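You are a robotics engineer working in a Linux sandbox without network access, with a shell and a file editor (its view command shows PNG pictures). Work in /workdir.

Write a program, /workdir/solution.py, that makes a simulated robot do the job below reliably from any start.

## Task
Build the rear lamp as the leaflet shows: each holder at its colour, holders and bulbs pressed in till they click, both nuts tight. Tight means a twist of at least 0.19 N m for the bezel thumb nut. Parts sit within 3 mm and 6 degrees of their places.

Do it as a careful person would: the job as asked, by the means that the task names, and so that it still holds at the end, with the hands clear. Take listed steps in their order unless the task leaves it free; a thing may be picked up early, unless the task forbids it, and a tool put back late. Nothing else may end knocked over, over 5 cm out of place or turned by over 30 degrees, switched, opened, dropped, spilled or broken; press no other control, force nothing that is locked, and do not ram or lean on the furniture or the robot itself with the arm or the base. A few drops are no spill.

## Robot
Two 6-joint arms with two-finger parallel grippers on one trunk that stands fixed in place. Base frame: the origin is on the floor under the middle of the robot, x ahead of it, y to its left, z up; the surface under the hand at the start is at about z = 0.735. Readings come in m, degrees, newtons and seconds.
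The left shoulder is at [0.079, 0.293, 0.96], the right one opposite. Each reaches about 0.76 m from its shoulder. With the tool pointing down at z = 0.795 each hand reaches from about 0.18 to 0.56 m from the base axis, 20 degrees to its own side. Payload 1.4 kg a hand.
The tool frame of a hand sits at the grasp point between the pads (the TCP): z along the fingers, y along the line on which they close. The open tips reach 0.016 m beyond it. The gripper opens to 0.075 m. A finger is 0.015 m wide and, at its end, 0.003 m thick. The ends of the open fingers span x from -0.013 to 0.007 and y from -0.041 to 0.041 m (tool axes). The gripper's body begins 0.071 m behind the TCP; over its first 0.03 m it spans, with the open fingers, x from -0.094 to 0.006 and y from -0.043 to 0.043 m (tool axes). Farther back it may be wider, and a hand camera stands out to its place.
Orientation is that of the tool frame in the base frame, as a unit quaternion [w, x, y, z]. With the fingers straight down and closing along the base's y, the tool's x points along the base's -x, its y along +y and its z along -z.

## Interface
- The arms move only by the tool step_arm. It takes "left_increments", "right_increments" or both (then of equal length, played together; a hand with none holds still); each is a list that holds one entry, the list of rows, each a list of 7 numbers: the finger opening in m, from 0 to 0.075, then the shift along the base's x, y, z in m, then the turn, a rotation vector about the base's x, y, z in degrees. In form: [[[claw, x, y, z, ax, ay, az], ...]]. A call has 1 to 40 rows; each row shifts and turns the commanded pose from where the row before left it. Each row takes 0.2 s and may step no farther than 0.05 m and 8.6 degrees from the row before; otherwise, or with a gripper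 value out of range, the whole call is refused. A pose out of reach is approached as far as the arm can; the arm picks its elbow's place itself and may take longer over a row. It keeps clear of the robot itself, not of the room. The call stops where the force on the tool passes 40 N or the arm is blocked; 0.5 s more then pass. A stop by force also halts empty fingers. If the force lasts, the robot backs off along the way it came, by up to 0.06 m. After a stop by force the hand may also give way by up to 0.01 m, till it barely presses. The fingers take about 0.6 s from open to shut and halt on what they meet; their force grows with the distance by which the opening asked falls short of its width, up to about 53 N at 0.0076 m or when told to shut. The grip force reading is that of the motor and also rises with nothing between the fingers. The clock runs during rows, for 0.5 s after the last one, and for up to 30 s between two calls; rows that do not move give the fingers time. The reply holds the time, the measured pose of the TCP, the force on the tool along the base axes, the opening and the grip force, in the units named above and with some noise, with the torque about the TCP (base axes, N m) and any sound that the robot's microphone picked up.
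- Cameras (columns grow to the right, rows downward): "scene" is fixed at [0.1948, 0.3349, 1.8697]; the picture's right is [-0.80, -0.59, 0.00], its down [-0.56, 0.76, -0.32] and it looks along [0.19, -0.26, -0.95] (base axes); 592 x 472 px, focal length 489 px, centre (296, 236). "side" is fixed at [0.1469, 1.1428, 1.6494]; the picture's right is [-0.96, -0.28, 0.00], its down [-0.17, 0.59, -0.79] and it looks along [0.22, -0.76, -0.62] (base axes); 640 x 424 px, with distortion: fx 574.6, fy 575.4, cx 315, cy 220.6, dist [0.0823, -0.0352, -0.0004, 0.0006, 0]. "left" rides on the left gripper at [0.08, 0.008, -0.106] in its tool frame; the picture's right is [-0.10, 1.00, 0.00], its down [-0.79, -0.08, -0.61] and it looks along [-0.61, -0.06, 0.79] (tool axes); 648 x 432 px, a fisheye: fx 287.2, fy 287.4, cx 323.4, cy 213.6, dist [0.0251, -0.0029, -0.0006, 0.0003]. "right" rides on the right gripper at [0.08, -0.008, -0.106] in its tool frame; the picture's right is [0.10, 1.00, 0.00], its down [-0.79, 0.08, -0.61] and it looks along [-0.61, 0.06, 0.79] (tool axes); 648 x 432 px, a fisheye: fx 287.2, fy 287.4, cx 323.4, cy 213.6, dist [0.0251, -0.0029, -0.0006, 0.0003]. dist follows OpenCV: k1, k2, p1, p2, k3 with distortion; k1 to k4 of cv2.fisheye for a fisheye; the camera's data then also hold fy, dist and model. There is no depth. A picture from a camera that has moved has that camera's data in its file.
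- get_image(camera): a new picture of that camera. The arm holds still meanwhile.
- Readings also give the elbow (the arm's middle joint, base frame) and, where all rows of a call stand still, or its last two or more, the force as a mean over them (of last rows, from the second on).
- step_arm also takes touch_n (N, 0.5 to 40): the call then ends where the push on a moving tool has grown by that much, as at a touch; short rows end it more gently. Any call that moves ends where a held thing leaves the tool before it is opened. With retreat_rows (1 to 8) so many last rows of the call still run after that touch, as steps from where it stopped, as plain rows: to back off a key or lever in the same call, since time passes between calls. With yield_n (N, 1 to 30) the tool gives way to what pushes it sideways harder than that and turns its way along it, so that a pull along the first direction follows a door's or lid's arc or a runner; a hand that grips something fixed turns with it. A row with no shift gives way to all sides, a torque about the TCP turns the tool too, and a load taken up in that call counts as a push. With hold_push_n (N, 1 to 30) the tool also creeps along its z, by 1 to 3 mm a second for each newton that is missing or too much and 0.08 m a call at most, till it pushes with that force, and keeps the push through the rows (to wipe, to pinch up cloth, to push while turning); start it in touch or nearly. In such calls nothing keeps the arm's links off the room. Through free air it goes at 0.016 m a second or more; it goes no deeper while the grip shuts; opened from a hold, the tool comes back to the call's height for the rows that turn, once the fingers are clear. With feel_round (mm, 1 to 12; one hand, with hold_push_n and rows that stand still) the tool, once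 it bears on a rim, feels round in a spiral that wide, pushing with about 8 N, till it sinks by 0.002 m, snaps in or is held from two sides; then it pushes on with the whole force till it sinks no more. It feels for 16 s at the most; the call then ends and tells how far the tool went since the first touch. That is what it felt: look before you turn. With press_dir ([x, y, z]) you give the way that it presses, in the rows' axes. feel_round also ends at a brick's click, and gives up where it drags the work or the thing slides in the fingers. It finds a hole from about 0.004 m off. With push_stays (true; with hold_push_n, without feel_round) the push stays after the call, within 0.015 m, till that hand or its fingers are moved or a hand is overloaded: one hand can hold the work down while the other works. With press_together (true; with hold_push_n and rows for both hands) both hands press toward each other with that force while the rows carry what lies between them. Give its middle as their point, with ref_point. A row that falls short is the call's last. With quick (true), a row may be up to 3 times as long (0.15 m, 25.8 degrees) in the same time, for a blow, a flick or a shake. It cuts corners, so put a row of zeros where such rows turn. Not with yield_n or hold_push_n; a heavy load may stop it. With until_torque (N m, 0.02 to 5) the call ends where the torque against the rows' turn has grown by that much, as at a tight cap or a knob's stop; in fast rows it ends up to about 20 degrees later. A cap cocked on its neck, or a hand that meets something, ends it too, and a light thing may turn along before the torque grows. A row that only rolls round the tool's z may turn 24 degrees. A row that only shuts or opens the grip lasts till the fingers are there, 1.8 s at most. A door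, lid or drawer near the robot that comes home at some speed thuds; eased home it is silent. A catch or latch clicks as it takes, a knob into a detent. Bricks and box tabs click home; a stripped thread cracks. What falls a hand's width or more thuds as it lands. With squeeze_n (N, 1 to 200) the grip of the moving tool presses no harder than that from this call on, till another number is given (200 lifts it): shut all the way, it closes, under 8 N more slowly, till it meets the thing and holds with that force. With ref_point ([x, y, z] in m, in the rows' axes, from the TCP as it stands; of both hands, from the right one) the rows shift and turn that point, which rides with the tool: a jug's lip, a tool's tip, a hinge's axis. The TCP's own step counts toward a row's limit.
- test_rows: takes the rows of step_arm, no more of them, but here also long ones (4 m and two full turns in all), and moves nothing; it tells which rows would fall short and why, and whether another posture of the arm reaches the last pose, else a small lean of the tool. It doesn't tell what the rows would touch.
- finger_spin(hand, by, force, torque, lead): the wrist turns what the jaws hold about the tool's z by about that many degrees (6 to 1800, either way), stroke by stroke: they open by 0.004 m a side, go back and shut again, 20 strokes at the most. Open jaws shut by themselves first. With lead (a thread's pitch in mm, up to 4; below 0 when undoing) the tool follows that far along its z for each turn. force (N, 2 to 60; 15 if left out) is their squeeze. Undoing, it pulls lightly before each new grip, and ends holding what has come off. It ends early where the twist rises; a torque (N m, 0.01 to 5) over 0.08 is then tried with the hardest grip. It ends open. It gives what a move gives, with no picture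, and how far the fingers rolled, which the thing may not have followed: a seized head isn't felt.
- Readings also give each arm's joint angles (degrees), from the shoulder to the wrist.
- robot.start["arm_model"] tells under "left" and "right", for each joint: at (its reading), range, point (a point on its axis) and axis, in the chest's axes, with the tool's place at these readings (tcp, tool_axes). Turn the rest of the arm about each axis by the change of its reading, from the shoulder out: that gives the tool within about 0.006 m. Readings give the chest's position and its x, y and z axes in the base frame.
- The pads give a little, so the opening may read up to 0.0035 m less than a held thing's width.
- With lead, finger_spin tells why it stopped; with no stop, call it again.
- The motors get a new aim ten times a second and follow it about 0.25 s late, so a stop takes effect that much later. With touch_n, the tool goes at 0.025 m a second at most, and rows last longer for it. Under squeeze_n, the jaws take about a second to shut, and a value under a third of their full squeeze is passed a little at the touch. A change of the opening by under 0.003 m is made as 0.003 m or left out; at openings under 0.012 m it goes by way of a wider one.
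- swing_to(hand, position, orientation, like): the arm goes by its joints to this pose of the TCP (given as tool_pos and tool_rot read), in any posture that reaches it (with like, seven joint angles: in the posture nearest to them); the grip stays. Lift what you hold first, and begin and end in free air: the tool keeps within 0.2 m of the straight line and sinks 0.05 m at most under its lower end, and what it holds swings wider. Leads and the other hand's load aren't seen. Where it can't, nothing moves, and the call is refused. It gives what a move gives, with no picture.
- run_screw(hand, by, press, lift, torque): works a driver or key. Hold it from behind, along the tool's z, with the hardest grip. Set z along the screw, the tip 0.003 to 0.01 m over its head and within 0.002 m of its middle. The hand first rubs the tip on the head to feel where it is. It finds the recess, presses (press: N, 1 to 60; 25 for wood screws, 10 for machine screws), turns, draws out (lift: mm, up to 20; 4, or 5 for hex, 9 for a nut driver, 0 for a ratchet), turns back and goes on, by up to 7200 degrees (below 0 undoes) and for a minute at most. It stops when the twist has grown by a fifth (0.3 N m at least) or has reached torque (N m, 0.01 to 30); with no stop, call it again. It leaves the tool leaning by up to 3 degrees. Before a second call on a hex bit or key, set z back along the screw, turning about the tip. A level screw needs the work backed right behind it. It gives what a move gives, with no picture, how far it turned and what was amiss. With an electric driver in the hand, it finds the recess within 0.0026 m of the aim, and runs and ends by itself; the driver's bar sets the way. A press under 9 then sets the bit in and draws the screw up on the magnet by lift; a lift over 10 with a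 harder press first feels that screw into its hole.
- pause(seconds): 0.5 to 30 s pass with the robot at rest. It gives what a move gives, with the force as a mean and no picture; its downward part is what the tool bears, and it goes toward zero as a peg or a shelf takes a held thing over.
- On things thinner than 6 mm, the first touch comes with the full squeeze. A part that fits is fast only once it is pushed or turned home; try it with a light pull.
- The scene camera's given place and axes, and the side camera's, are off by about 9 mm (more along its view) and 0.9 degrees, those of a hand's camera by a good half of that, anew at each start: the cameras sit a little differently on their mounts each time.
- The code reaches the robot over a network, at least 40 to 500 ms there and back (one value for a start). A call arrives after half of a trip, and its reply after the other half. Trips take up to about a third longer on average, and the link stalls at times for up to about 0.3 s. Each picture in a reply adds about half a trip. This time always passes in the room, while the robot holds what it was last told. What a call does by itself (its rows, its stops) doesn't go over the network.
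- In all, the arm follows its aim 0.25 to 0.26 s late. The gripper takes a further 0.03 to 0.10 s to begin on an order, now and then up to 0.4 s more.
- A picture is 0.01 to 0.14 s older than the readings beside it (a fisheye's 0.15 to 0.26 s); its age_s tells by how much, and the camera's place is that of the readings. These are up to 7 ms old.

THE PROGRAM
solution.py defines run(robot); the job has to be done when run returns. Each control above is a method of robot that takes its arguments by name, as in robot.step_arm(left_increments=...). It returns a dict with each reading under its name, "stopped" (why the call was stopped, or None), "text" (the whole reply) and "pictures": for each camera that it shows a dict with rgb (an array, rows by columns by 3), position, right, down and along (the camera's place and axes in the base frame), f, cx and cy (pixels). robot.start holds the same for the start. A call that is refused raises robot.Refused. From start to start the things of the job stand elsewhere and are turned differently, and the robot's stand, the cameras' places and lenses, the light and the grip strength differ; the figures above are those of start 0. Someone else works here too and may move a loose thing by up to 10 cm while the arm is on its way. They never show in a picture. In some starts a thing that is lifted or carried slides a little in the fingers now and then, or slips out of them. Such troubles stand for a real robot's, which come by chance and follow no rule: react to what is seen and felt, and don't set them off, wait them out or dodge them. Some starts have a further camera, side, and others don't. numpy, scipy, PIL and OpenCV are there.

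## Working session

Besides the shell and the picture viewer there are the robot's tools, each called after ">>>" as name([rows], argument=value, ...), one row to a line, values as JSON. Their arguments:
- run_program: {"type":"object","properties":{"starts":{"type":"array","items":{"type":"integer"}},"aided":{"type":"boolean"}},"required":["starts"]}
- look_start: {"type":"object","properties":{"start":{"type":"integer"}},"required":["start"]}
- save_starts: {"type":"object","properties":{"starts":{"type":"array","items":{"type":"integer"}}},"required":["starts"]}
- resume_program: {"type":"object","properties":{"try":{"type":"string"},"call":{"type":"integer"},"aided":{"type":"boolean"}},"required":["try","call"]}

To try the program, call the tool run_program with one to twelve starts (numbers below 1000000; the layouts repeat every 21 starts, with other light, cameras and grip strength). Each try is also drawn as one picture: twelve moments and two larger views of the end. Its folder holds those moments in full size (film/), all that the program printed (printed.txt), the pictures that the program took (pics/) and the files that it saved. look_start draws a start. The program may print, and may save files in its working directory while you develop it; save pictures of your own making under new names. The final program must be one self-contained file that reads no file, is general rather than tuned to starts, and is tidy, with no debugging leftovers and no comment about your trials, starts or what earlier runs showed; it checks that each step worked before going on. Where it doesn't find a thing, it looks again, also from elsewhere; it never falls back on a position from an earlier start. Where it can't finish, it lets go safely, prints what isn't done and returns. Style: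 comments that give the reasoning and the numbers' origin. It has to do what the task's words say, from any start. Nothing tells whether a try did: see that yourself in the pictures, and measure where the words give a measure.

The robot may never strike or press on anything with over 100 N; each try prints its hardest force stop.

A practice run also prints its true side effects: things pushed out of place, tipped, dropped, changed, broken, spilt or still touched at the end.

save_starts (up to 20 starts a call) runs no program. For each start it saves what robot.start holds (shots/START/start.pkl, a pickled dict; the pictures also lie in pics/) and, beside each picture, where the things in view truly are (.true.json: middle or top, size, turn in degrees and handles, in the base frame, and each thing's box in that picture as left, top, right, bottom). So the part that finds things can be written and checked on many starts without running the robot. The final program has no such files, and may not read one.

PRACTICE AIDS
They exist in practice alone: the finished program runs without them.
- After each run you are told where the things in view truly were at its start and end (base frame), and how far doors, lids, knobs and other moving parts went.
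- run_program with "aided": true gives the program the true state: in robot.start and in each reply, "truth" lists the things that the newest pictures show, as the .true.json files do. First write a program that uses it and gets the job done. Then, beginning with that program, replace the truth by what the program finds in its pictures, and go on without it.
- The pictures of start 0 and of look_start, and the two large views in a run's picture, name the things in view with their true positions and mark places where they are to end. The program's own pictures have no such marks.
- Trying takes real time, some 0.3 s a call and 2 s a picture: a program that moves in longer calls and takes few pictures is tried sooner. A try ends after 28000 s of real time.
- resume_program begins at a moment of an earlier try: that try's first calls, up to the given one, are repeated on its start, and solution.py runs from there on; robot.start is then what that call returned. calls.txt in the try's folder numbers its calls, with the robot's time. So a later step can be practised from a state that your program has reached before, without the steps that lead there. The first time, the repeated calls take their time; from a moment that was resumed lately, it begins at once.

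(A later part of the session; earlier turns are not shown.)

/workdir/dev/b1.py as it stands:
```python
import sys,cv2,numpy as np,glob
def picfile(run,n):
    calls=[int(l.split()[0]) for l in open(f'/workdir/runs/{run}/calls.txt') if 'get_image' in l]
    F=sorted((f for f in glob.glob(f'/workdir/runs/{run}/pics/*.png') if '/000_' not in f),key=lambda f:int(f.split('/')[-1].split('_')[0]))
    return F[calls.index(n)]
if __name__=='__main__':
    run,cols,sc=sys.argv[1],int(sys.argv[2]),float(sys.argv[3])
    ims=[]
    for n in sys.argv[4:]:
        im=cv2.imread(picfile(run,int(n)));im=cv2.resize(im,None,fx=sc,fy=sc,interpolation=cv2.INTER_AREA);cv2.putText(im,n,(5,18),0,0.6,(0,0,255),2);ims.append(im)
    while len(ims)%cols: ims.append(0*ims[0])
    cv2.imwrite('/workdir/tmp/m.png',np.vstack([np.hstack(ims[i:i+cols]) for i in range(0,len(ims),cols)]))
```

>>> run_program(starts=[240,241,242,243,249,251])

```text
start 240: the program ran to its end; ended at 3689 s after 1709 calls; force stops 0; side effects: none; picture: runs/041_start240/film.png
truly, at the start (base frame, m): rear lamp housing middle [0.474, 0.067, 0.771], turned -86.0 degrees; reflector cup middle [0.479, 0.553, 0.757], turned -75.0 degrees; amber lens middle [0.599, 0.475, 0.763], turned -179.0 degrees; reflector cup middle [0.511, 0.473, 0.757], turned -179.0 degrees; red lens middle [0.749, 0.372, 0.754], turned -93.0 degrees; reflector cup middle [0.513, 0.397, 0.757], turned -179.0 degrees; red lens middle [0.628, 0.559, 0.763], turned -126.0 degrees; reflector cup middle [0.514, 0.321, 0.757], turned -179.0 degrees; clear lens middle [0.624, 0.305, 0.763], turned -81.0 degrees; lamp bezel middle [0.617, 0.064, 0.761], turned -89.0 degrees; orange bulb holder middle [0.487, -0.175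, 0.76], turned 3.0 degrees; amber flasher bulb middle [0.542, -0.248, 0.768], turned 3.0 degrees; red bulb holder middle [0.494, -0.327, 0.76], turned 3.0 degrees; clear signal bulb middle [0.577, -0.487, 0.745], turned 100.0 degrees; blue bulb holder middle [0.515, -0.509, 0.747], turned 124.0 degrees; clear signal bulb middle [0.546, -0.324, 0.768], turned 3.0 degrees
truly, at the end (base frame, m): rear lamp housing middle [0.305, 0.013, 0.771], turned -90.0 degrees; reflector cup middle [0.305, -0.088, 0.768], turned -156.0 degrees; amber lens middle [0.305, 0.115, 0.794], turned 81.0 degrees; reflector cup middle [0.305, -0.02, 0.768], turned -141.0 degrees; red lens middle [0.305, 0.047, 0.794], turned 155.0 degrees; red lens middle [0.305, -0.021, 0.794], turned 139.0 degrees; reflector cup middle [0.305, 0.115, 0.768], turned -32.0 degrees; clear lens middle [0.305, -0.089, 0.794], turned 151.0 degrees; lamp bezel middle [0.305, 0.013, 0.786], turned 90.0 degrees; orange bulb holder middle [0.305, 0.115, 0.76], turned -12.0 degrees; amber flasher bulb middle [0.305, 0.115, 0.784], turned 144.0 degrees; red bulb holder middle [0.305, 0.047, 0.76], turned 2.0 degrees; clear signal bulb middle [0.305, -0.089, 0.784], turned 24.0 degrees; blue bulb holder middle [0.305, -0.021, 0.76], turned -49.0 degrees; clear signal bulb middle [0.305, -0.021, 0.784], turned 27.0 degrees; white bulb holder middle [0.305, -0.089, 0.76], turned -3.0 degrees
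1098 s: grey cup: the thing is no longer where it was
1730 s: clear bulb: the clear bulb does not go in
2266 s: amber lens: the hand has met something on its way down
3232 s: a nut is tight at 0.35 N m
3646 s: a nut is tight at 0.43 N m
3684 s: the lamp is built; 8 clicks were heard

start 241: the program ran to its end; ended at 2562 s after 1469 calls; force stops 0; side effects: none; picture: runs/041_start241/film.png
truly, at the start (base frame, m): rear lamp housing middle [0.506, 0.014, 0.771], turned -88.0 degrees; reflector cup middle [0.435, 0.492, 0.753], turned -110.0 degrees; amber lens middle [0.584, 0.418, 0.763], turned -180.0 degrees; reflector cup middle [0.511, 0.471, 0.757], turned -95.0 degrees; red lens middle [0.478, 0.35, 0.763], turned -47.0 degrees; reflector cup middle [0.694, 0.255, 0.748], turned 134.0 degrees; red lens middle [0.601, 0.516, 0.763], turned 136.0 degrees; reflector cup middle [0.496, 0.266, 0.757], turned -180.0 degrees; clear lens middle [0.584, 0.342, 0.763], turned -180.0 degrees; lamp bezel middle [0.636, 0.002, 0.761], turned -82.0 degrees; orange bulb holder middle [0.397, -0.19, 0.747], turned 11.0 degrees; amber flasher bulb middle [0.535, -0.312, 0.768], turned 0.0 degrees; red bulb holder middle [0.4, -0.396, 0.747], turned -36.0 degrees; clear signal bulb middle [0.575, -0.439, 0.754], turned -38.0 degrees; blue bulb holder middle [0.483, -0.464, 0.76], turned 0.0 degrees; clear signal bulb middle [0.535, -0.388, 0.768], turned 0.0 degrees
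truly, at the end (base frame, m): rear lamp housing middle [0.304, -0.002, 0.771], turned -90.0 degrees; reflector cup middle [0.304, -0.035, 0.768], turned 116.0 degrees; amber lens middle [0.304, 0.1, 0.794], turned -25.0 degrees; reflector cup middle [0.303, -0.104, 0.768], turned 156.0 degrees; red lens middle [0.303, 0.032, 0.794], turned -110.0 degrees; reflector cup middle [0.304, 0.033, 0.768], turned 10.0 degrees; red lens middle [0.304, -0.036, 0.794], turned 30.0 degrees; reflector cup middle [0.304, 0.101, 0.768], turned 18.0 degrees; clear lens middle [0.304, -0.104, 0.794], turned -67.0 degrees; lamp bezel middle [0.303, -0.001, 0.786], turned 90.0 degrees; orange bulb holder middle [0.304, 0.1, 0.76], turned 115.0 degrees; amber flasher bulb middle [0.304, 0.1, 0.784], turned 145.0 degrees; red bulb holder middle [0.304, 0.032, 0.76], turned 93.0 degrees; clear signal bulb middle [0.304, -0.104, 0.784], turned -110.0 degrees; blue bulb holder middle [0.304, -0.036, 0.76], turned -148.0 degrees; clear signal bulb middle [0.304, -0.036, 0.784], turned 13.0 degrees
2129 s: a nut is tight at 0.35 N m
2504 s: a nut is tight at 0.35 N m
2558 s: the lamp is built; 8 clicks were heard

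start 242: the program ran to its end; ended at 2606 s after 1489 calls; force stops 0; side effects: none; picture: runs/041_start242/film.png
truly, at the start (base frame, m): rear lamp housing middle [0.509, 0.056, 0.771], turned -95.0 degrees; reflector cup middle [0.46, 0.54, 0.755], turned 29.0 degrees; amber lens middle [0.601, 0.451, 0.763], turned -179.0 degrees; reflector cup middle [0.513, 0.449, 0.757], turned -179.0 degrees; red lens middle [0.74, 0.377, 0.754], turned 22.0 degrees; reflector cup middle [0.514, 0.373, 0.757], turned -179.0 degrees; red lens middle [0.606, 0.578, 0.76], turned -167.0 degrees; reflector cup middle [0.497, 0.303, 0.757], turned -2.0 degrees; clear lens middle [0.619, 0.317, 0.763], turned -6.0 degrees; lamp bezel middle [0.62, 0.065, 0.761], turned -90.0 degrees; orange bulb holder middle [0.435, -0.175, 0.746], turned -172.0 degrees; amber flasher bulb middle [0.535, -0.262, 0.768], turned 0.0 degrees; red bulb holder middle [0.423, -0.358, 0.746], turned -133.0 degrees; clear signal bulb middle [0.568, -0.481, 0.745], turned -77.0 degrees; blue bulb holder middle [0.463, -0.481, 0.747], turned 51.0 degrees; clear signal bulb middle [0.483, -0.338, 0.768], turned 134.0 degrees
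truly, at the end (base frame, m): rear lamp housing middle [0.304, 0.0, 0.771], turned -90.0 degrees; reflector cup middle [0.305, -0.101, 0.768], turned -78.0 degrees; amber lens middle [0.303, 0.102, 0.794], turned -150.0 degrees; reflector cup middle [0.305, -0.033, 0.768], turned 86.0 degrees; red lens middle [0.304, 0.035, 0.794], turned -85.0 degrees; reflector cup middle [0.304, 0.035, 0.768], turned 117.0 degrees; red lens middle [0.304, -0.034, 0.794], turned 30.0 degrees; reflector cup middle [0.304, 0.102, 0.768], turned -112.0 degrees; clear lens middle [0.305, -0.102, 0.794], turned -52.0 degrees; lamp bezel middle [0.304, 0.0, 0.786], turned 90.0 degrees; orange bulb holder middle [0.304, 0.102, 0.76], turned 155.0 degrees; amber flasher bulb middle [0.304, 0.102, 0.784], turned 144.0 degrees; red bulb holder middle [0.304, 0.034, 0.76], turned -6.0 degrees; clear signal bulb middle [0.305, -0.102, 0.784], turned 21.0 degrees; blue bulb holder middle [0.304, -0.034, 0.76], turned 75.0 degrees; clear signal bulb middle [0.304, -0.034, 0.784], turned 122.0 degrees
2236 s: a nut is tight at 0.44 N m
2547 s: a nut is tight at 0.38 N m
2602 s: the lamp is built; 8 clicks were heard

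start 243: the program ran to its end; ended at 2641 s after 1440 calls; force stops 0; side effects: none; picture: runs/041_start243/film.png
truly, at the start (base frame, m): rear lamp housing middle [0.483, 0.057, 0.771], turned -87.0 degrees; reflector cup middle [0.496, 0.544, 0.757], turned 180.0 degrees; amber lens middle [0.577, 0.445, 0.763], turned -113.0 degrees; reflector cup middle [0.496, 0.468, 0.757], turned 180.0 degrees; red lens middle [0.649, 0.314, 0.759], turned 89.0 degrees; reflector cup middle [0.496, 0.392, 0.757], turned 180.0 degrees; red lens middle [0.623, 0.579, 0.759], turned 128.0 degrees; reflector cup middle [0.57, 0.329, 0.757], turned -98.0 degrees; clear lens middle [0.707, 0.421, 0.754], turned 15.0 degrees; lamp bezel middle [0.62, 0.052, 0.761], turned -90.0 degrees; orange bulb holder middle [0.483, -0.186, 0.76], turned 0.0 degrees; amber flasher bulb middle [0.535, -0.262, 0.768], turned 0.0 degrees; red bulb holder middle [0.434, -0.328, 0.746], turned -178.0 degrees; clear signal bulb middle [0.578, -0.468, 0.749], turned 138.0 degrees; blue bulb holder middle [0.421, -0.419, 0.746], turned -157.0 degrees; clear signal bulb middle [0.511, -0.372, 0.768], turned 110.0 degrees
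truly, at the end (base frame, m): rear lamp housing middle [0.305, 0.0, 0.771], turned -90.0 degrees; reflector cup middle [0.305, -0.102, 0.768], turned 120.0 degrees; amber lens middle [0.305, 0.101, 0.794], turned -129.0 degrees; reflector cup middle [0.305, -0.034, 0.768], turned 161.0 degrees; red lens middle [0.305, 0.033, 0.794], turned -33.0 degrees; reflector cup middle [0.305, 0.101, 0.768], turned 96.0 degrees; red lens middle [0.305, -0.034, 0.794], turned -17.0 degrees; reflector cup middle [0.305, 0.033, 0.768], turned -136.0 degrees; clear lens middle [0.305, -0.102, 0.794], turned -123.0 degrees; lamp bezel middle [0.305, 0.0, 0.786], turned 90.0 degrees; orange bulb holder middle [0.305, 0.102, 0.76], turned -24.0 degrees; amber flasher bulb middle [0.305, 0.102, 0.784], turned -148.0 degrees; red bulb holder middle [0.305, 0.034, 0.76], turned 149.0 degrees; clear signal bulb middle [0.305, -0.102, 0.784], turned 62.0 degrees; blue bulb holder middle [0.305, -0.034, 0.76], turned -167.0 degrees; clear signal bulb middle [0.305, -0.034, 0.784], turned -147.0 degrees
2316 s: a nut is tight at 0.34 N m
2607 s: a nut is tight at 0.37 N m
2637 s: the lamp is built; 8 clicks were heard

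start 249: the program ran to its end; ended at 2684 s after 1490 calls; force stops 0; side effects: none; picture: runs/041_start249/film.png
truly, at the start (base frame, m): rear lamp housing middle [0.465, 0.133, 0.771], turned -92.0 degrees; reflector cup middle [0.421, 0.625, 0.757], turned 91.0 degrees; amber lens middle [0.529, 0.523, 0.763], turned -178.0 degrees; reflector cup middle [0.412, 0.517, 0.757], turned -136.0 degrees; red lens middle [0.534, 0.371, 0.763], turned -178.0 degrees; reflector cup middle [0.443, 0.444, 0.757], turned -178.0 degrees; red lens middle [0.549, 0.643, 0.76], turned -52.0 degrees; reflector cup middle [0.446, 0.368, 0.757], turned -178.0 degrees; clear lens middle [0.667, 0.431, 0.754], turned -19.0 degrees; lamp bezel middle [0.584, 0.099, 0.761], turned -88.0 degrees; orange bulb holder middle [0.439, -0.089, 0.749], turned 22.0 degrees; amber flasher bulb middle [0.485, -0.212, 0.768], turned 0.0 degrees; red bulb holder middle [0.378, -0.322, 0.747], turned 138.0 degrees; clear signal bulb middle [0.485, -0.364, 0.768], turned 0.0 degrees; blue bulb holder middle [0.389, -0.384, 0.747], turned -176.0 degrees; clear signal bulb middle [0.485, -0.288, 0.768], turned 0.0 degrees
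truly, at the end (base frame, m): rear lamp housing middle [0.298, 0.004, 0.771], turned -90.0 degrees; reflector cup middle [0.298, -0.098, 0.768], turned -80.0 degrees; amber lens middle [0.297, 0.106, 0.794], turned -75.0 degrees; reflector cup middle [0.298, -0.03, 0.768], turned -33.0 degrees; red lens middle [0.298, 0.037, 0.794], turned 145.0 degrees; reflector cup middle [0.298, 0.037, 0.768], turned -72.0 degrees; red lens middle [0.298, -0.03, 0.794], turned 132.0 degrees; reflector cup middle [0.297, 0.105, 0.768], turned 45.0 degrees; clear lens middle [0.299, -0.099, 0.794], turned -159.0 degrees; lamp bezel middle [0.298, 0.004, 0.786], turned 90.0 degrees; orange bulb holder middle [0.297, 0.106, 0.76], turned 79.0 degrees; amber flasher bulb middle [0.297, 0.106, 0.784], turned 170.0 degrees; red bulb holder middle [0.298, 0.038, 0.76], turned -43.0 degrees; clear signal bulb middle [0.299, -0.098, 0.784], turned -133.0 degrees; blue bulb holder middle [0.298, -0.03, 0.76], turned 124.0 degrees; clear signal bulb middle [0.298, -0.031, 0.784], turned -133.0 degrees
2339 s: a nut is tight at 0.35 N m
2624 s: a nut is tight at 0.45 N m
2680 s: the lamp is built; 8 clicks were heard

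start 251: the program ran to its end; ended at 2447 s after 1392 calls; force stops 0; side effects: none; picture: runs/041_start251/film.png
truly, at the start (base frame, m): rear lamp housing middle [0.488, 0.06, 0.771], turned -87.0 degrees; reflector cup middle [0.438, 0.589, 0.753], turned 66.0 degrees; amber lens middle [0.622, 0.476, 0.763], turned 51.0 degrees; reflector cup middle [0.465, 0.485, 0.757], turned 28.0 degrees; red lens middle [0.664, 0.333, 0.754], turned -18.0 degrees; reflector cup middle [0.496, 0.392, 0.757], turned -180.0 degrees; red lens middle [0.546, 0.598, 0.76], turned 48.0 degrees; reflector cup middle [0.496, 0.316, 0.757], turned -180.0 degrees; clear lens middle [0.572, 0.35, 0.763], turned 75.0 degrees; lamp bezel middle [0.614, 0.1, 0.761], turned -88.0 degrees; orange bulb holder middle [0.488, -0.185, 0.76], turned -1.0 degrees; amber flasher bulb middle [0.538, -0.263, 0.768], turned -1.0 degrees; red bulb holder middle [0.484, -0.337, 0.76], turned -1.0 degrees; clear signal bulb middle [0.61, -0.502, 0.745], turned -12.0 degrees; blue bulb holder middle [0.437, -0.403, 0.747], turned 143.0 degrees; clear signal bulb middle [0.536, -0.339, 0.768], turned -1.0 degrees
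truly, at the end (base frame, m): rear lamp housing middle [0.297, -0.002, 0.771], turned -91.0 degrees; reflector cup middle [0.296, -0.103, 0.768], turned 163.0 degrees; amber lens middle [0.297, 0.101, 0.794], turned -67.0 degrees; reflector cup middle [0.296, -0.035, 0.768], turned -132.0 degrees; red lens middle [0.297, 0.032, 0.794], turned -108.0 degrees; reflector cup middle [0.297, 0.033, 0.768], turned -84.0 degrees; red lens middle [0.296, -0.036, 0.794], turned -53.0 degrees; clear lens middle [0.296, -0.103, 0.794], turned 42.0 degrees; lamp bezel middle [0.296, -0.002, 0.786], turned 89.0 degrees; orange bulb holder middle [0.298, 0.1, 0.76], turned -2.0 degrees; amber flasher bulb middle [0.298, 0.1, 0.784], turned 17.0 degrees; red bulb holder middle [0.297, 0.032, 0.76], turned 48.0 degrees; clear signal bulb middle [0.295, -0.104, 0.784], turned -116.0 degrees; blue bulb holder middle [0.296, -0.036, 0.76], turned -22.0 degrees; clear signal bulb middle [0.296, -0.036, 0.784], turned 38.0 degrees; white bulb holder middle [0.295, -0.104, 0.76], turned 44.0 degrees
2075 s: a nut is tight at 0.36 N m
2389 s: a nut is tight at 0.35 N m
2442 s: the lamp is built; 8 clicks were heard
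```

```bash
cd /workdir; ls runs/041_start240/film; python3 - <<'E'
import cv2,glob,numpy as np
im=cv2.imread('/workdir/runs/041_start240/film.png');print(im.shape)
E
```

```text
00_0s.png
01_78s.png
02_149s.png
03_307s.png
04_630s.png
05_966s.png
06_1195s.png
07_1633s.png
08_2232s.png
09_2899s.png
10_3218s.png
11_3689s.png
(1000, 1280, 3)
```

View /workdir/runs/041_start240/film.png

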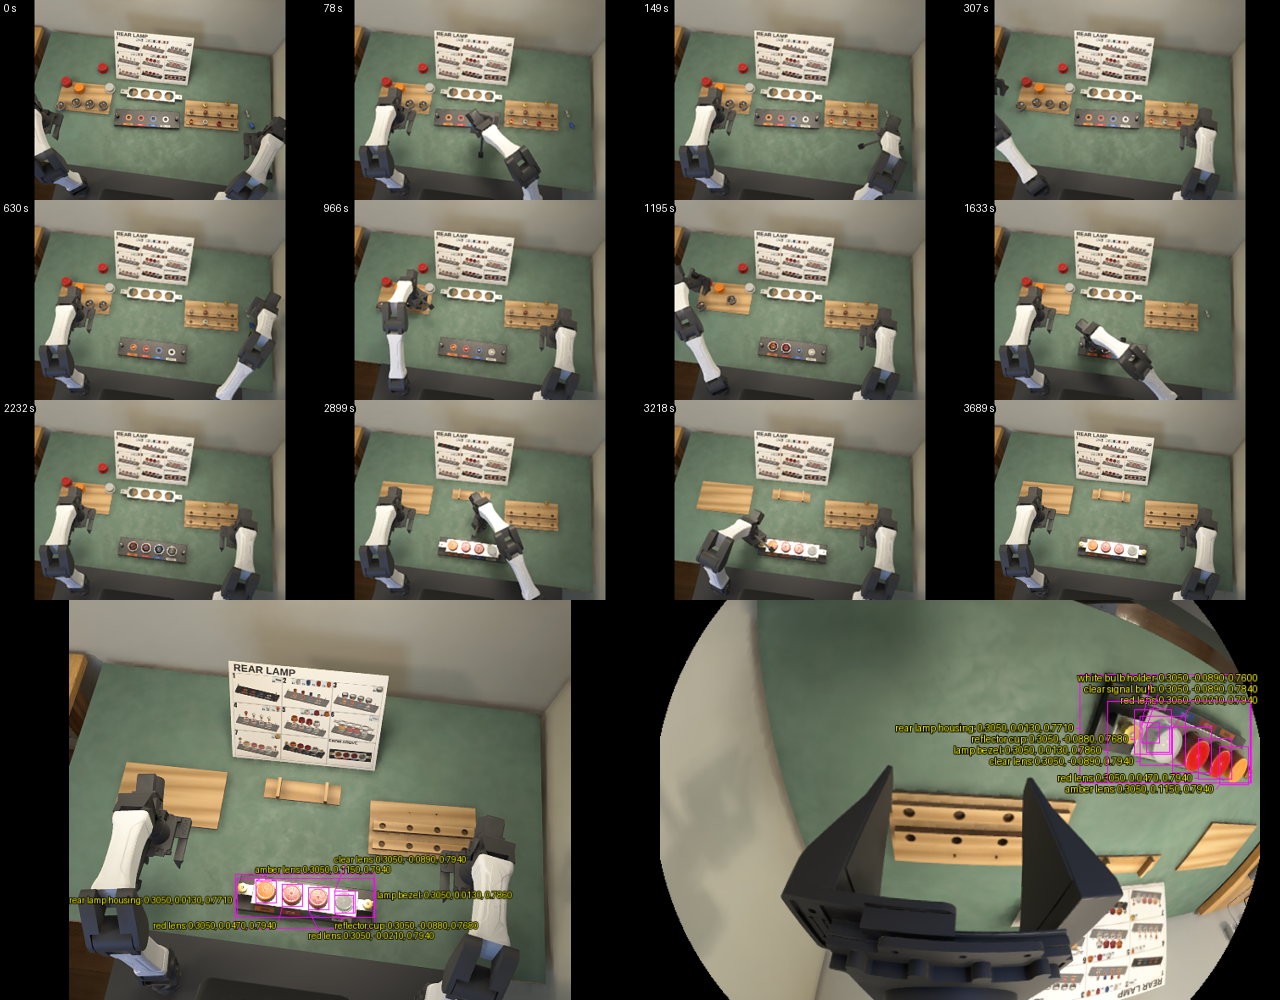

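>>> run_program(starts=[252,253,254,255])

```text
start 252: the program ran to its end; ended at 2967 s after 1577 calls; force stops 0; side effects: none; picture: runs/042_start252/film.png
truly, at the start (base frame, m): rear lamp housing middle [0.45, 0.015, 0.771], turned -90.0 degrees; reflector cup middle [0.471, 0.544, 0.754], turned 21.0 degrees; amber lens middle [0.534, 0.418, 0.763], turned 180.0 degrees; reflector cup middle [0.446, 0.418, 0.757], turned 180.0 degrees; red lens middle [0.692, 0.311, 0.754], turned -146.0 degrees; reflector cup middle [0.446, 0.342, 0.757], turned 180.0 degrees; red lens middle [0.557, 0.512, 0.763], turned 13.0 degrees; reflector cup middle [0.461, 0.243, 0.757], turned 166.0 degrees; clear lens middle [0.567, 0.234, 0.76], turned -2.0 degrees; lamp bezel middle [0.578, -0.002, 0.761], turned -83.0 degrees; orange bulb holder middle [0.418, -0.185, 0.746], turned 106.0 degrees; amber flasher bulb middle [0.485, -0.312, 0.768], turned 0.0 degrees; red bulb holder middle [0.369, -0.411, 0.747], turned 31.0 degrees; clear signal bulb middle [0.522, -0.447, 0.754], turned -36.0 degrees; blue bulb holder middle [0.423, -0.556, 0.747], turned 107.0 degrees; clear signal bulb middle [0.459, -0.383, 0.768], turned 142.0 degrees
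truly, at the end (base frame, m): rear lamp housing middle [0.31, -0.003, 0.771], turned -90.0 degrees; reflector cup middle [0.309, -0.105, 0.768], turned -144.0 degrees; amber lens middle [0.309, 0.098, 0.794], turned 136.0 degrees; reflector cup middle [0.309, -0.037, 0.768], turned -174.0 degrees; red lens middle [0.31, 0.031, 0.794], turned 109.0 degrees; reflector cup middle [0.31, 0.032, 0.768], turned -72.0 degrees; red lens middle [0.309, -0.036, 0.794], turned 122.0 degrees; reflector cup middle [0.31, 0.099, 0.768], turned -57.0 degrees; clear lens middle [0.309, -0.104, 0.794], turned -84.0 degrees; lamp bezel middle [0.309, -0.003, 0.786], turned 90.0 degrees; amber flasher bulb middle [0.31, 0.099, 0.784], turned 53.0 degrees; red bulb holder middle [0.31, 0.031, 0.76], turned -62.0 degrees; clear signal bulb middle [0.31, -0.105, 0.784], turned -170.0 degrees; blue bulb holder middle [0.31, -0.037, 0.76], turned 38.0 degrees; clear signal bulb middle [0.31, -0.037, 0.784], turned 72.0 degrees; white bulb holder middle [0.31, -0.105, 0.76], turned 36.0 degrees
2630 s: a nut is tight at 0.37 N m
2930 s: a nut is tight at 0.45 N m
2962 s: the lamp is built; 8 clicks were heard

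start 253: the program ran to its end; ended at 3186 s after 1850 calls; force stops 1, the hardest at 40 N; side effects: none; picture: runs/042_start253/film.png
truly, at the start (base frame, m): rear lamp housing middle [0.481, 0.084, 0.771], turned -90.0 degrees; reflector cup middle [0.496, 0.544, 0.757], turned -180.0 degrees; amber lens middle [0.584, 0.468, 0.763], turned -180.0 degrees; reflector cup middle [0.479, 0.443, 0.757], turned 172.0 degrees; red lens middle [0.584, 0.316, 0.763], turned -180.0 degrees; reflector cup middle [0.732, 0.328, 0.748], turned 159.0 degrees; red lens middle [0.584, 0.544, 0.763], turned -180.0 degrees; reflector cup middle [0.461, 0.342, 0.757], turned 176.0 degrees; clear lens middle [0.584, 0.392, 0.763], turned -180.0 degrees; lamp bezel middle [0.637, 0.052, 0.761], turned -88.0 degrees; orange bulb holder middle [0.514, -0.109, 0.746], turned 93.0 degrees; amber flasher bulb middle [0.535, -0.262, 0.768], turned 0.0 degrees; red bulb holder middle [0.403, -0.297, 0.747], turned -23.0 degrees; clear signal bulb middle [0.535, -0.414, 0.768], turned 0.0 degrees; blue bulb holder middle [0.431, -0.547, 0.747], turned 49.0 degrees; clear signal bulb middle [0.535, -0.338, 0.768], turned 0.0 degrees
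truly, at the end (base frame, m): rear lamp housing middle [0.304, 0.001, 0.771], turned -90.0 degrees; reflector cup middle [0.303, -0.101, 0.768], turned 149.0 degrees; amber lens middle [0.303, 0.103, 0.794], turned 127.0 degrees; reflector cup middle [0.303, 0.035, 0.768], turned 73.0 degrees; red lens middle [0.303, 0.035, 0.794], turned 104.0 degrees; reflector cup middle [0.303, -0.033, 0.768], turned 79.0 degrees; red lens middle [0.303, -0.033, 0.794], turned 89.0 degrees; reflector cup middle [0.304, 0.103, 0.768], turned 11.0 degrees; clear lens middle [0.303, -0.101, 0.794], turned -73.0 degrees; lamp bezel middle [0.303, 0.001, 0.786], turned -90.0 degrees; orange bulb holder middle [0.304, 0.103, 0.76], turned -10.0 degrees; amber flasher bulb middle [0.304, 0.103, 0.784], turned -3.0 degrees; red bulb holder middle [0.304, 0.035, 0.76], turned -8.0 degrees; clear signal bulb middle [0.303, -0.101, 0.784], turned 15.0 degrees; blue bulb holder middle [0.304, -0.033, 0.76], turned 176.0 degrees; clear signal bulb middle [0.304, -0.033, 0.784], turned -110.0 degrees
1506 s: grey cup: the hand has met something on its way down
2864 s: a nut is tight at 0.41 N m
3153 s: a nut is tight at 0.37 N m
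3181 s: the lamp is built; 8 clicks were heard

start 254: the program ran to its end; ended at 2960 s after 1409 calls; force stops 0; side effects: none; picture: runs/042_start254/film.png
truly, at the start (base frame, m): rear lamp housing middle [0.424, -0.096, 0.771], turned -101.0 degrees; reflector cup middle [0.401, 0.401, 0.756], turned -6.0 degrees; amber lens middle [0.534, 0.299, 0.763], turned 180.0 degrees; reflector cup middle [0.446, 0.3, 0.757], turned 180.0 degrees; red lens middle [0.672, 0.236, 0.754], turned -133.0 degrees; reflector cup middle [0.524, 0.141, 0.757], turned 69.0 degrees; red lens middle [0.572, 0.416, 0.759], turned -110.0 degrees; reflector cup middle [0.445, 0.148, 0.757], turned 180.0 degrees; clear lens middle [0.511, 0.222, 0.763], turned 9.0 degrees; lamp bezel middle [0.565, -0.089, 0.761], turned -92.0 degrees; orange bulb holder middle [0.406, -0.339, 0.755], turned 42.0 degrees; amber flasher bulb middle [0.485, -0.412, 0.768], turned 0.0 degrees; red bulb holder middle [0.433, -0.488, 0.76], turned 0.0 degrees; clear signal bulb middle [0.522, -0.576, 0.754], turned -157.0 degrees; blue bulb holder middle [0.38, -0.512, 0.747], turned 101.0 degrees; clear signal bulb middle [0.511, -0.484, 0.754], turned 172.0 degrees
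truly, at the end (base frame, m): rear lamp housing middle [0.305, -0.005, 0.771], turned -91.0 degrees; reflector cup middle [0.303, -0.107, 0.768], turned -47.0 degrees; amber lens middle [0.305, 0.096, 0.794], turned 1.0 degrees; reflector cup middle [0.304, -0.039, 0.768], turned -59.0 degrees; red lens middle [0.304, 0.029, 0.794], turned -168.0 degrees; reflector cup middle [0.305, 0.029, 0.768], turned -128.0 degrees; red lens middle [0.304, -0.039, 0.794], turned 148.0 degrees; reflector cup middle [0.305, 0.096, 0.768], turned 117.0 degrees; clear lens middle [0.304, -0.107, 0.794], turned -18.0 degrees; lamp bezel middle [0.304, -0.005, 0.786], turned 89.0 degrees; orange bulb holder middle [0.306, 0.097, 0.76], turned 57.0 degrees; amber flasher bulb middle [0.306, 0.097, 0.784], turned 105.0 degrees; red bulb holder middle [0.305, 0.029, 0.76], turned 47.0 degrees; clear signal bulb middle [0.304, -0.107, 0.784], turned -149.0 degrees; blue bulb holder middle [0.305, -0.039, 0.76], turned -115.0 degrees; clear signal bulb middle [0.305, -0.039, 0.784], turned -119.0 degrees
2592 s: a nut is tight at 0.41 N m
2920 s: a nut is tight at 0.34 N m
2955 s: the lamp is built; 8 clicks were heard

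start 255: the program ran to its end; ended at 2887 s after 1546 calls; force stops 0; side effects: none; picture: runs/042_start255/film.png
truly, at the start (base frame, m): rear lamp housing middle [0.5, 0.115, 0.771], turned -90.0 degrees; reflector cup middle [0.458, 0.642, 0.754], turned -144.0 degrees; amber lens middle [0.629, 0.518, 0.76], turned -79.0 degrees; reflector cup middle [0.47, 0.523, 0.757], turned -54.0 degrees; red lens middle [0.566, 0.364, 0.763], turned 179.0 degrees; reflector cup middle [0.48, 0.442, 0.757], turned 179.0 degrees; red lens middle [0.566, 0.606, 0.763], turned 70.0 degrees; reflector cup middle [0.462, 0.341, 0.757], turned 76.0 degrees; clear lens middle [0.568, 0.44, 0.763], turned 179.0 degrees; lamp bezel middle [0.633, 0.128, 0.761], turned -86.0 degrees; orange bulb holder middle [0.414, -0.177, 0.747], turned -167.0 degrees; amber flasher bulb middle [0.535, -0.212, 0.768], turned 0.0 degrees; red bulb holder middle [0.483, -0.288, 0.76], turned 0.0 degrees; clear signal bulb middle [0.583, -0.411, 0.749], turned 130.0 degrees; blue bulb holder middle [0.521, -0.442, 0.747], turned 120.0 degrees; clear signal bulb middle [0.535, -0.288, 0.768], turned 0.0 degrees
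truly, at the end (base frame, m): rear lamp housing middle [0.298, 0.0, 0.771], turned -90.0 degrees; reflector cup middle [0.298, -0.102, 0.768], turned 33.0 degrees; amber lens middle [0.298, 0.102, 0.794], turned 163.0 degrees; reflector cup middle [0.297, -0.034, 0.768], turned 141.0 degrees; red lens middle [0.297, 0.034, 0.794], turned -85.0 degrees; reflector cup middle [0.298, 0.034, 0.768], turned -37.0 degrees; red lens middle [0.297, -0.034, 0.794], turned -26.0 degrees; reflector cup middle [0.298, 0.101, 0.768], turned -159.0 degrees; clear lens middle [0.298, -0.102, 0.794], turned 174.0 degrees; lamp bezel middle [0.297, -0.001, 0.786], turned -90.0 degrees; orange bulb holder middle [0.298, 0.102, 0.76], turned 124.0 degrees; amber flasher bulb middle [0.298, 0.102, 0.784], turned 127.0 degrees; red bulb holder middle [0.298, 0.034, 0.76], turned 37.0 degrees; clear signal bulb middle [0.298, -0.102, 0.784], turned 126.0 degrees; blue bulb holder middle [0.298, -0.034, 0.76], turned 149.0 degrees; clear signal bulb middle [0.298, -0.034, 0.784], turned 130.0 degrees
2513 s: a nut is tight at 0.37 N m
2851 s: a nut is tight at 0.43 N m
2883 s: the lamp is built; 8 clicks were heard
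```

```bash
cd /workdir; md5sum solution.py; ls runs/042_start253; grep -vE "^[0-9]+ [0-9.]+ s (step_arm|get_image)$" runs/04[12]_*/calls.txt | head; cd dev; python3 - <<'E'
import cv2,glob,numpy as np
from b1 import picfile
rows=[]
for r in sorted(glob.glob('/workdir/runs/04[12]_*')):
    run=r.split('/')[-1]
    calls=[int(l.split()[0]) for l in open(r+'/calls.txt') if 'get_image' in l]
    ims=[]
    for n in (calls[-6],calls[-1]):
        im=cv2.resize(cv2.imread(picfile(run,n))[:300],None,fx=.75,fy=.75,interpolation=cv2.INTER_AREA);cv2.putText(im,run[-3:],(5,20),0,0.7,(0,0,255),2);ims.append(im)
    rows.append(np.hstack(ims))
cv2.imwrite('/workdir/tmp/ends.png',np.vstack([np.hstack(rows[i:i+2]) for i in range(0,10,2)]))
T=[]
for r in sorted(glob.glob('/workdir/runs/04[12]_*')):
    im=cv2.imread(sorted(glob.glob(r+'/film/11_*'))[0]);im=cv2.resize(im,(480,384),interpolation=cv2.INTER_AREA);cv2.putText(im,r[-3:],(5,20),0,0.7,(0,0,255),2);T.append(im)
T+=[0*T[0]]*2
cv2.imwrite('/workdir/tmp/ends_scene.png',np.vstack([np.hstack(T[i:i+4]) for i in range(0,12,4)]))
E
python3 b1.py 042_start253 3 0.8 $(awk '$2>=1480 && $2<=1560 && /get_image/ {print $1}' ../runs/042_start253/calls.txt | head -9); awk '$2>=1485 && $2<=1515' ../runs/042_start253/calls.txt | tr '\n' ';'
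```

```text
c639fe3c2f9e5df02156ae1f45fe2089  solution.py
calls.txt
film
film.png
pics
printed.txt
solution.py
872 1486.6 s step_arm;873 1486.6 s get_image;874 1488.1 s step_arm;875 1489.2 s step_arm;876 1490.4 s step_arm;877 1491.8 s step_arm;878 1493.9 s step_arm;879 1498.5 s step_arm;880 1499.9 s step_arm;881 1500.0 s get_image;882 1501.4 s step_arm;883 1501.4 s get_image;884 1503.1 s step_arm;885 1504.2 s step_arm;886 1505.4 s step_arm;887 1506.5 s step_arm;888 1508.3 s step_arm;889 1513.1 s step_arm;890 1513.2 s get_image;
```

View /workdir/tmp/ends_scene.png

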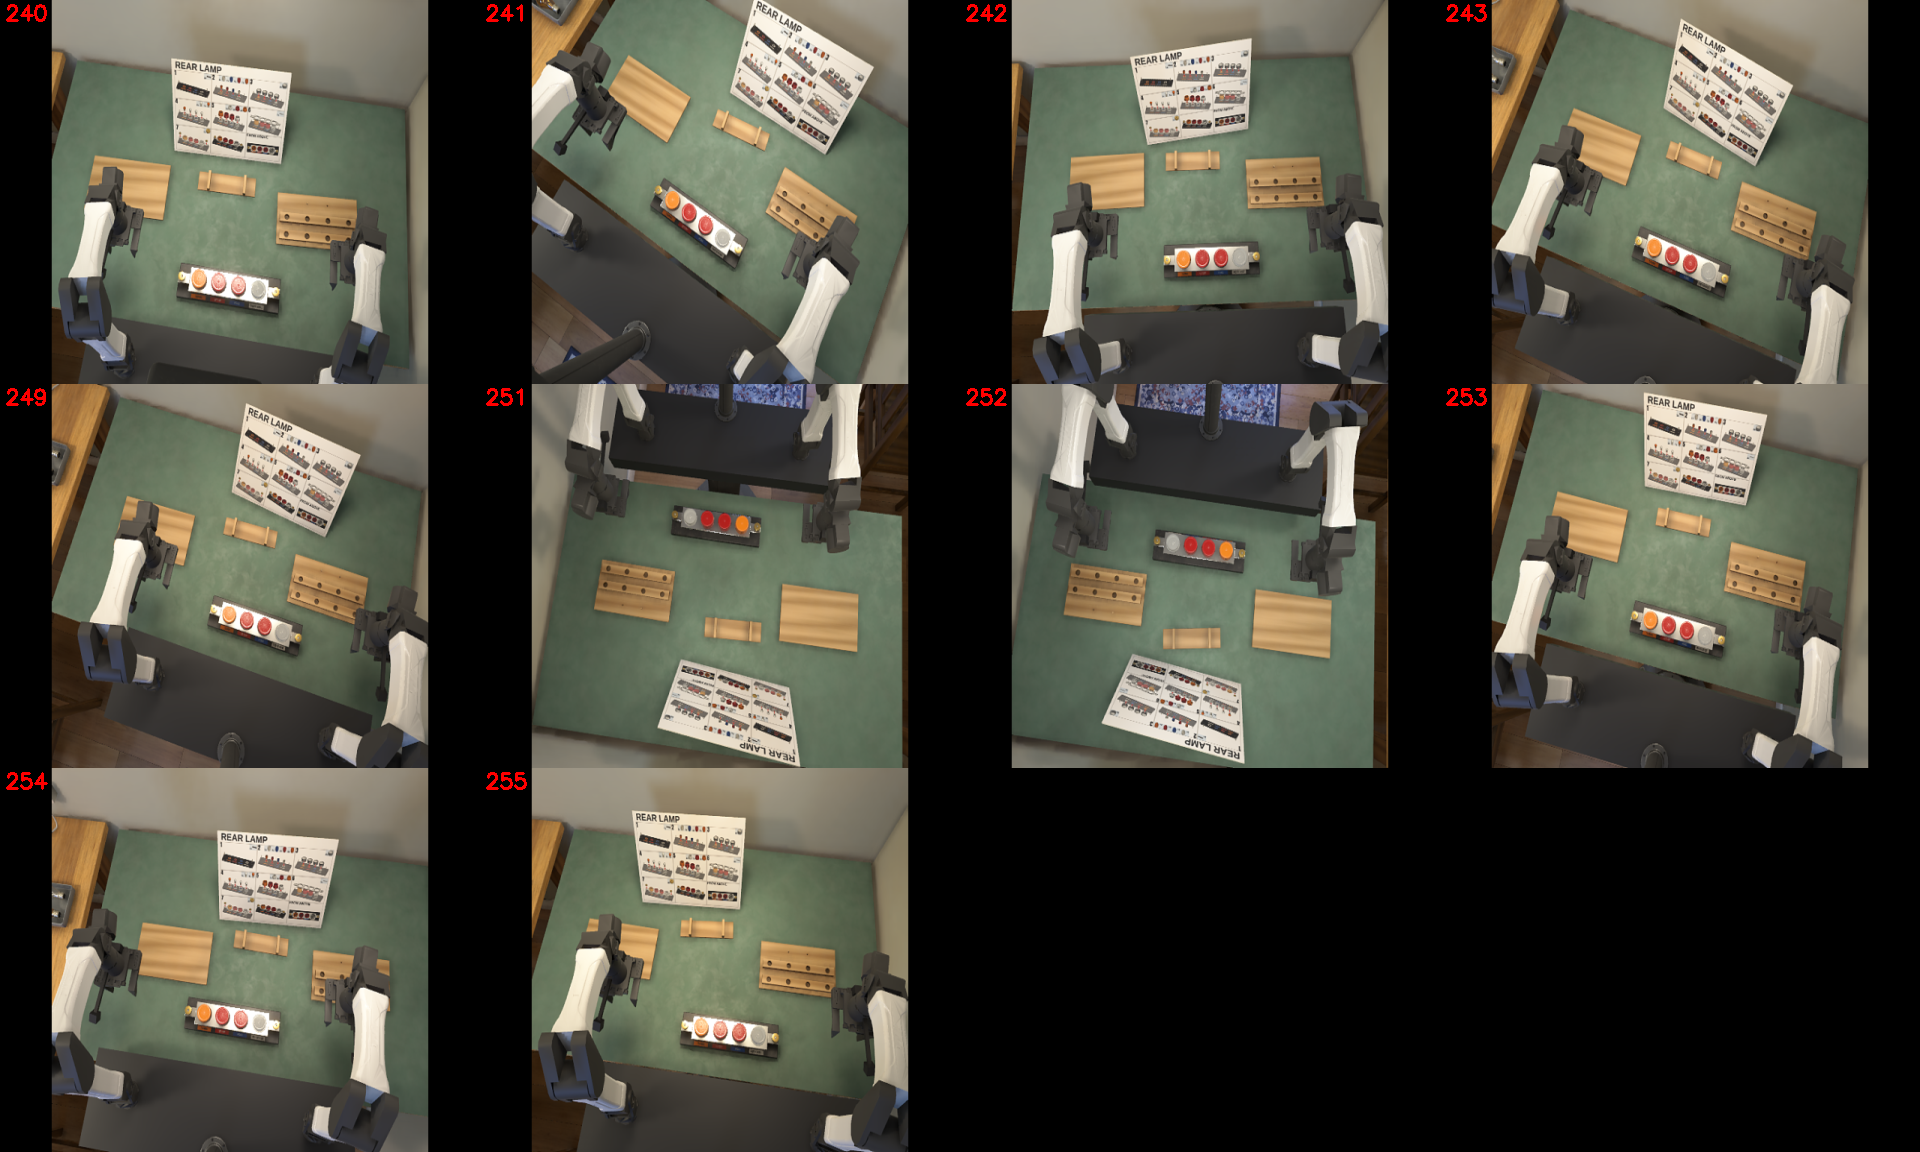

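View /workdir/tmp/ends.png

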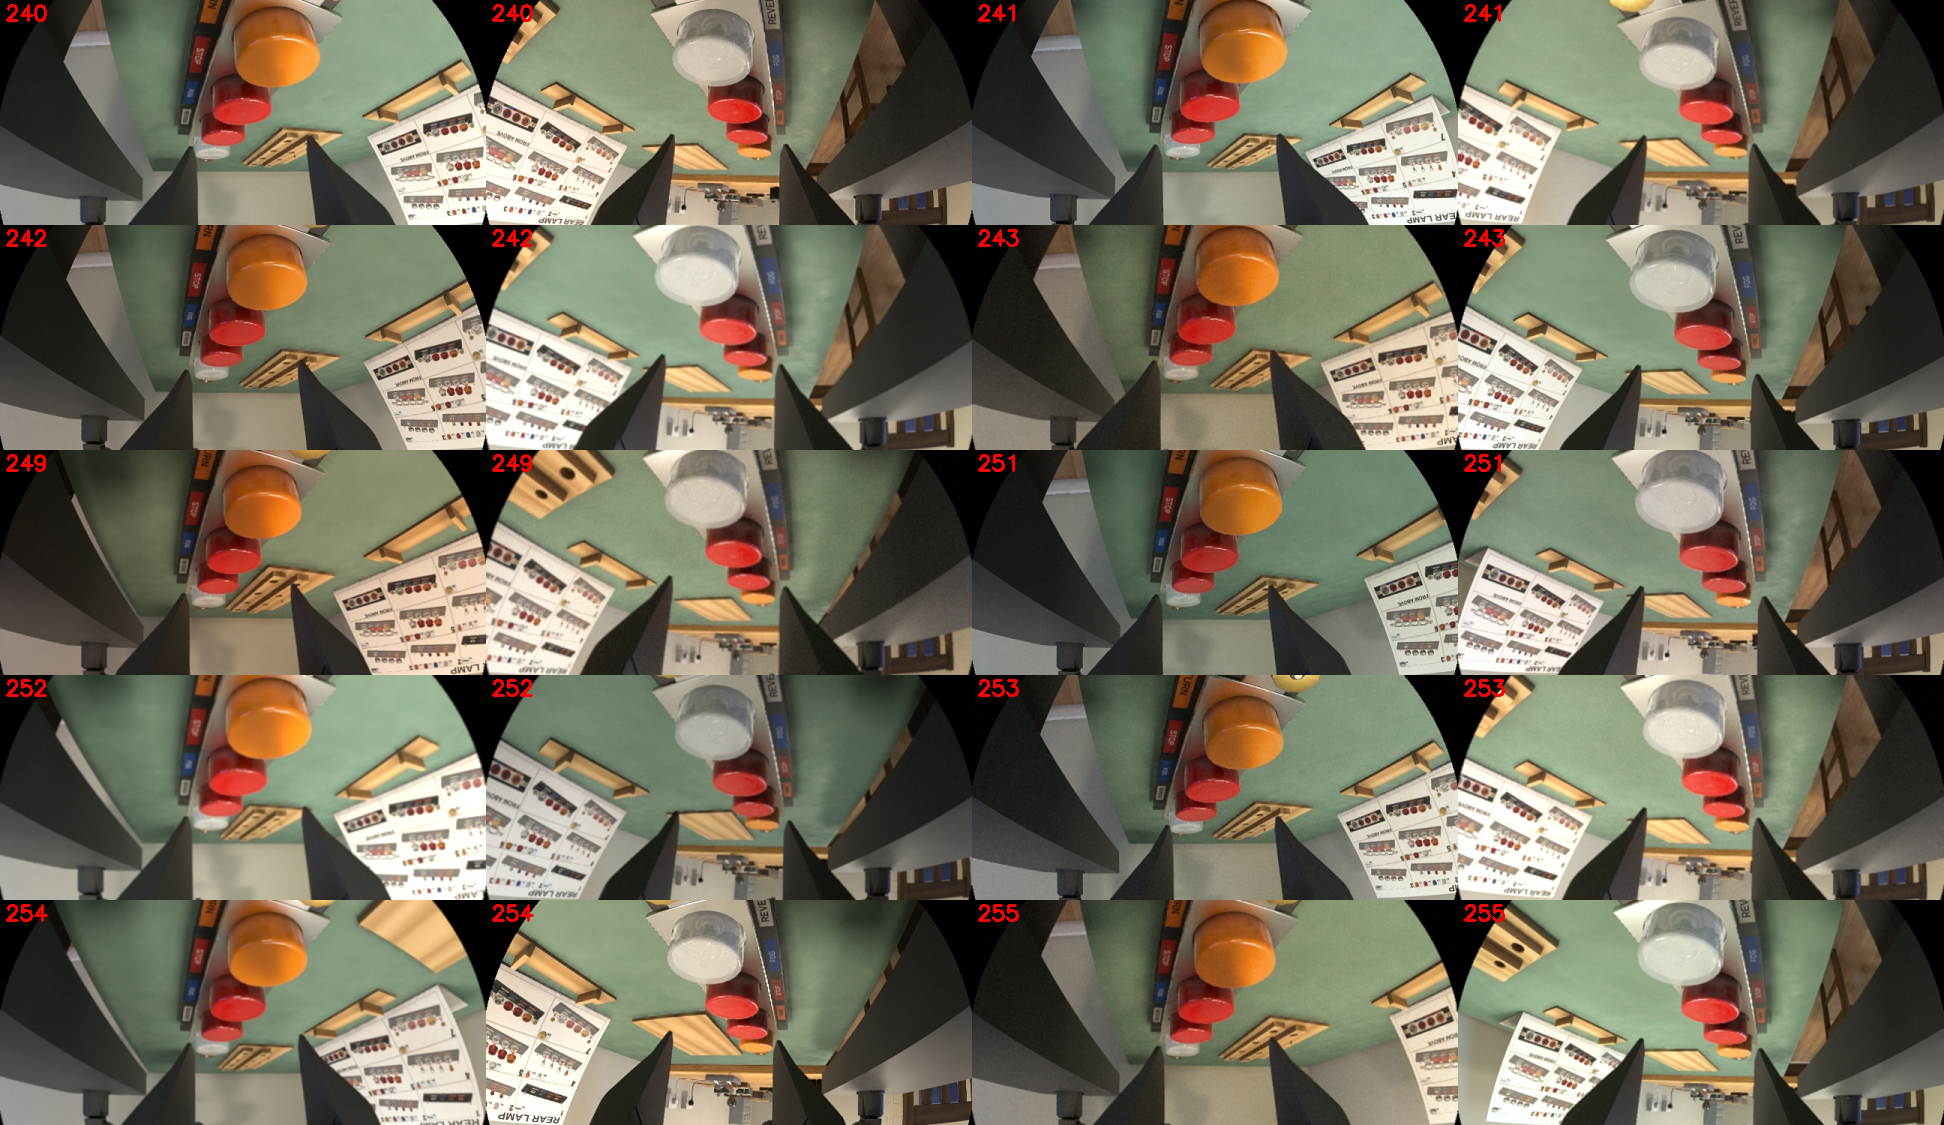

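View /workdir/tmp/m.png

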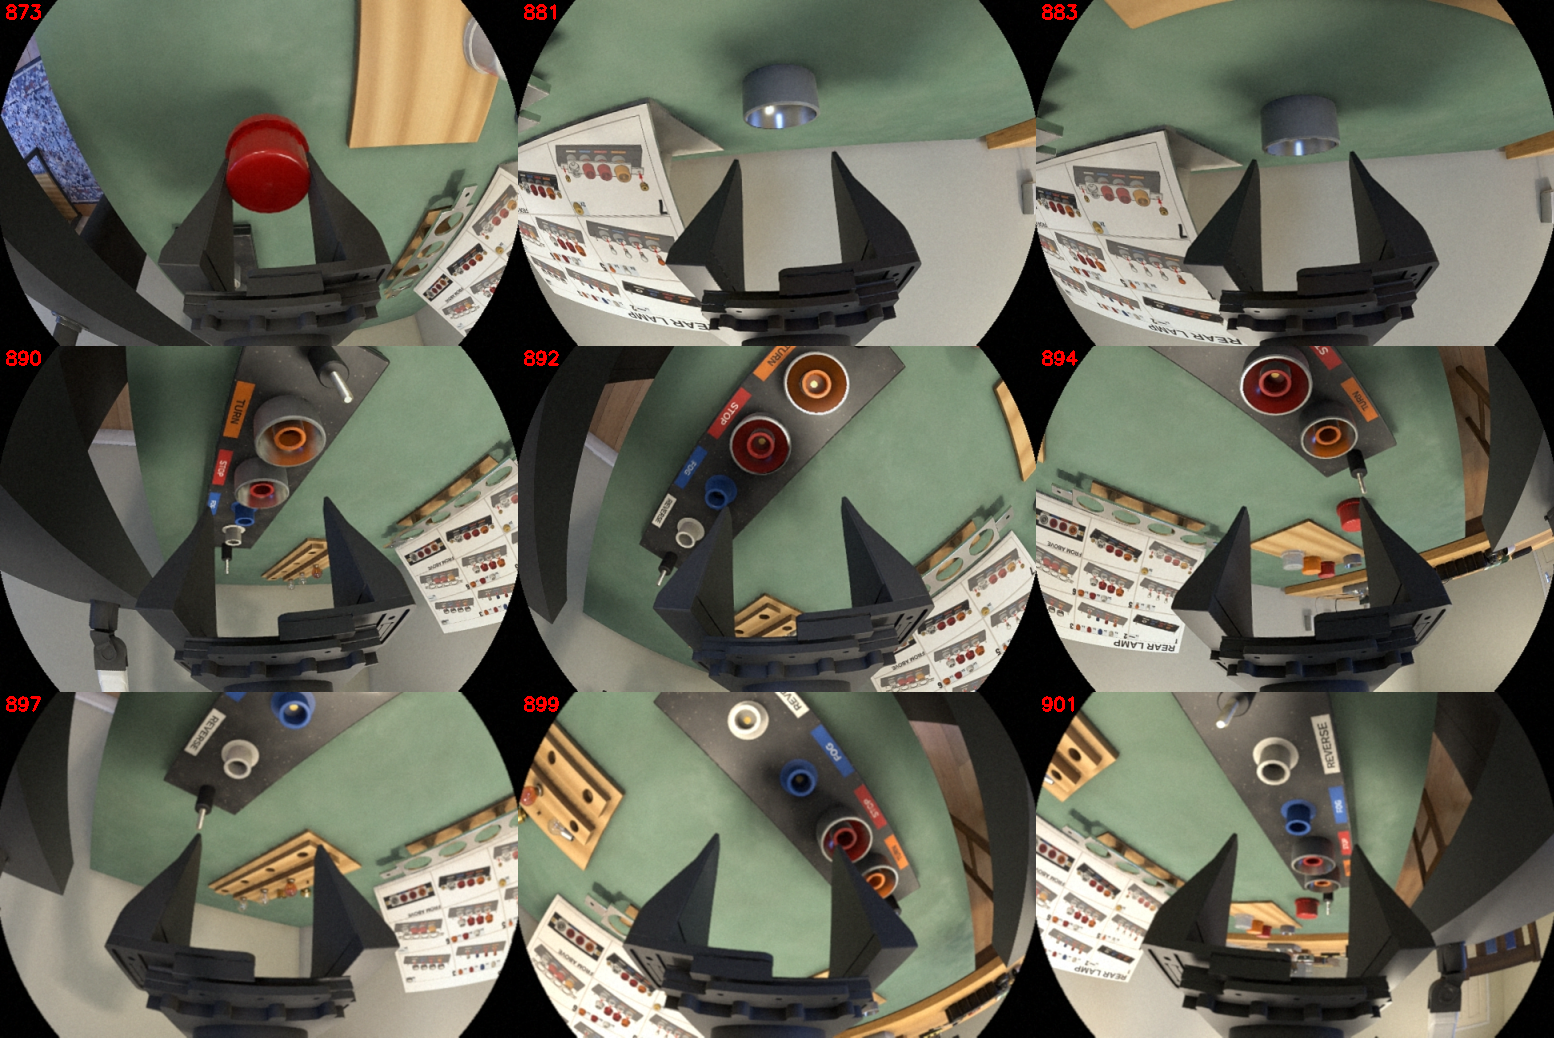

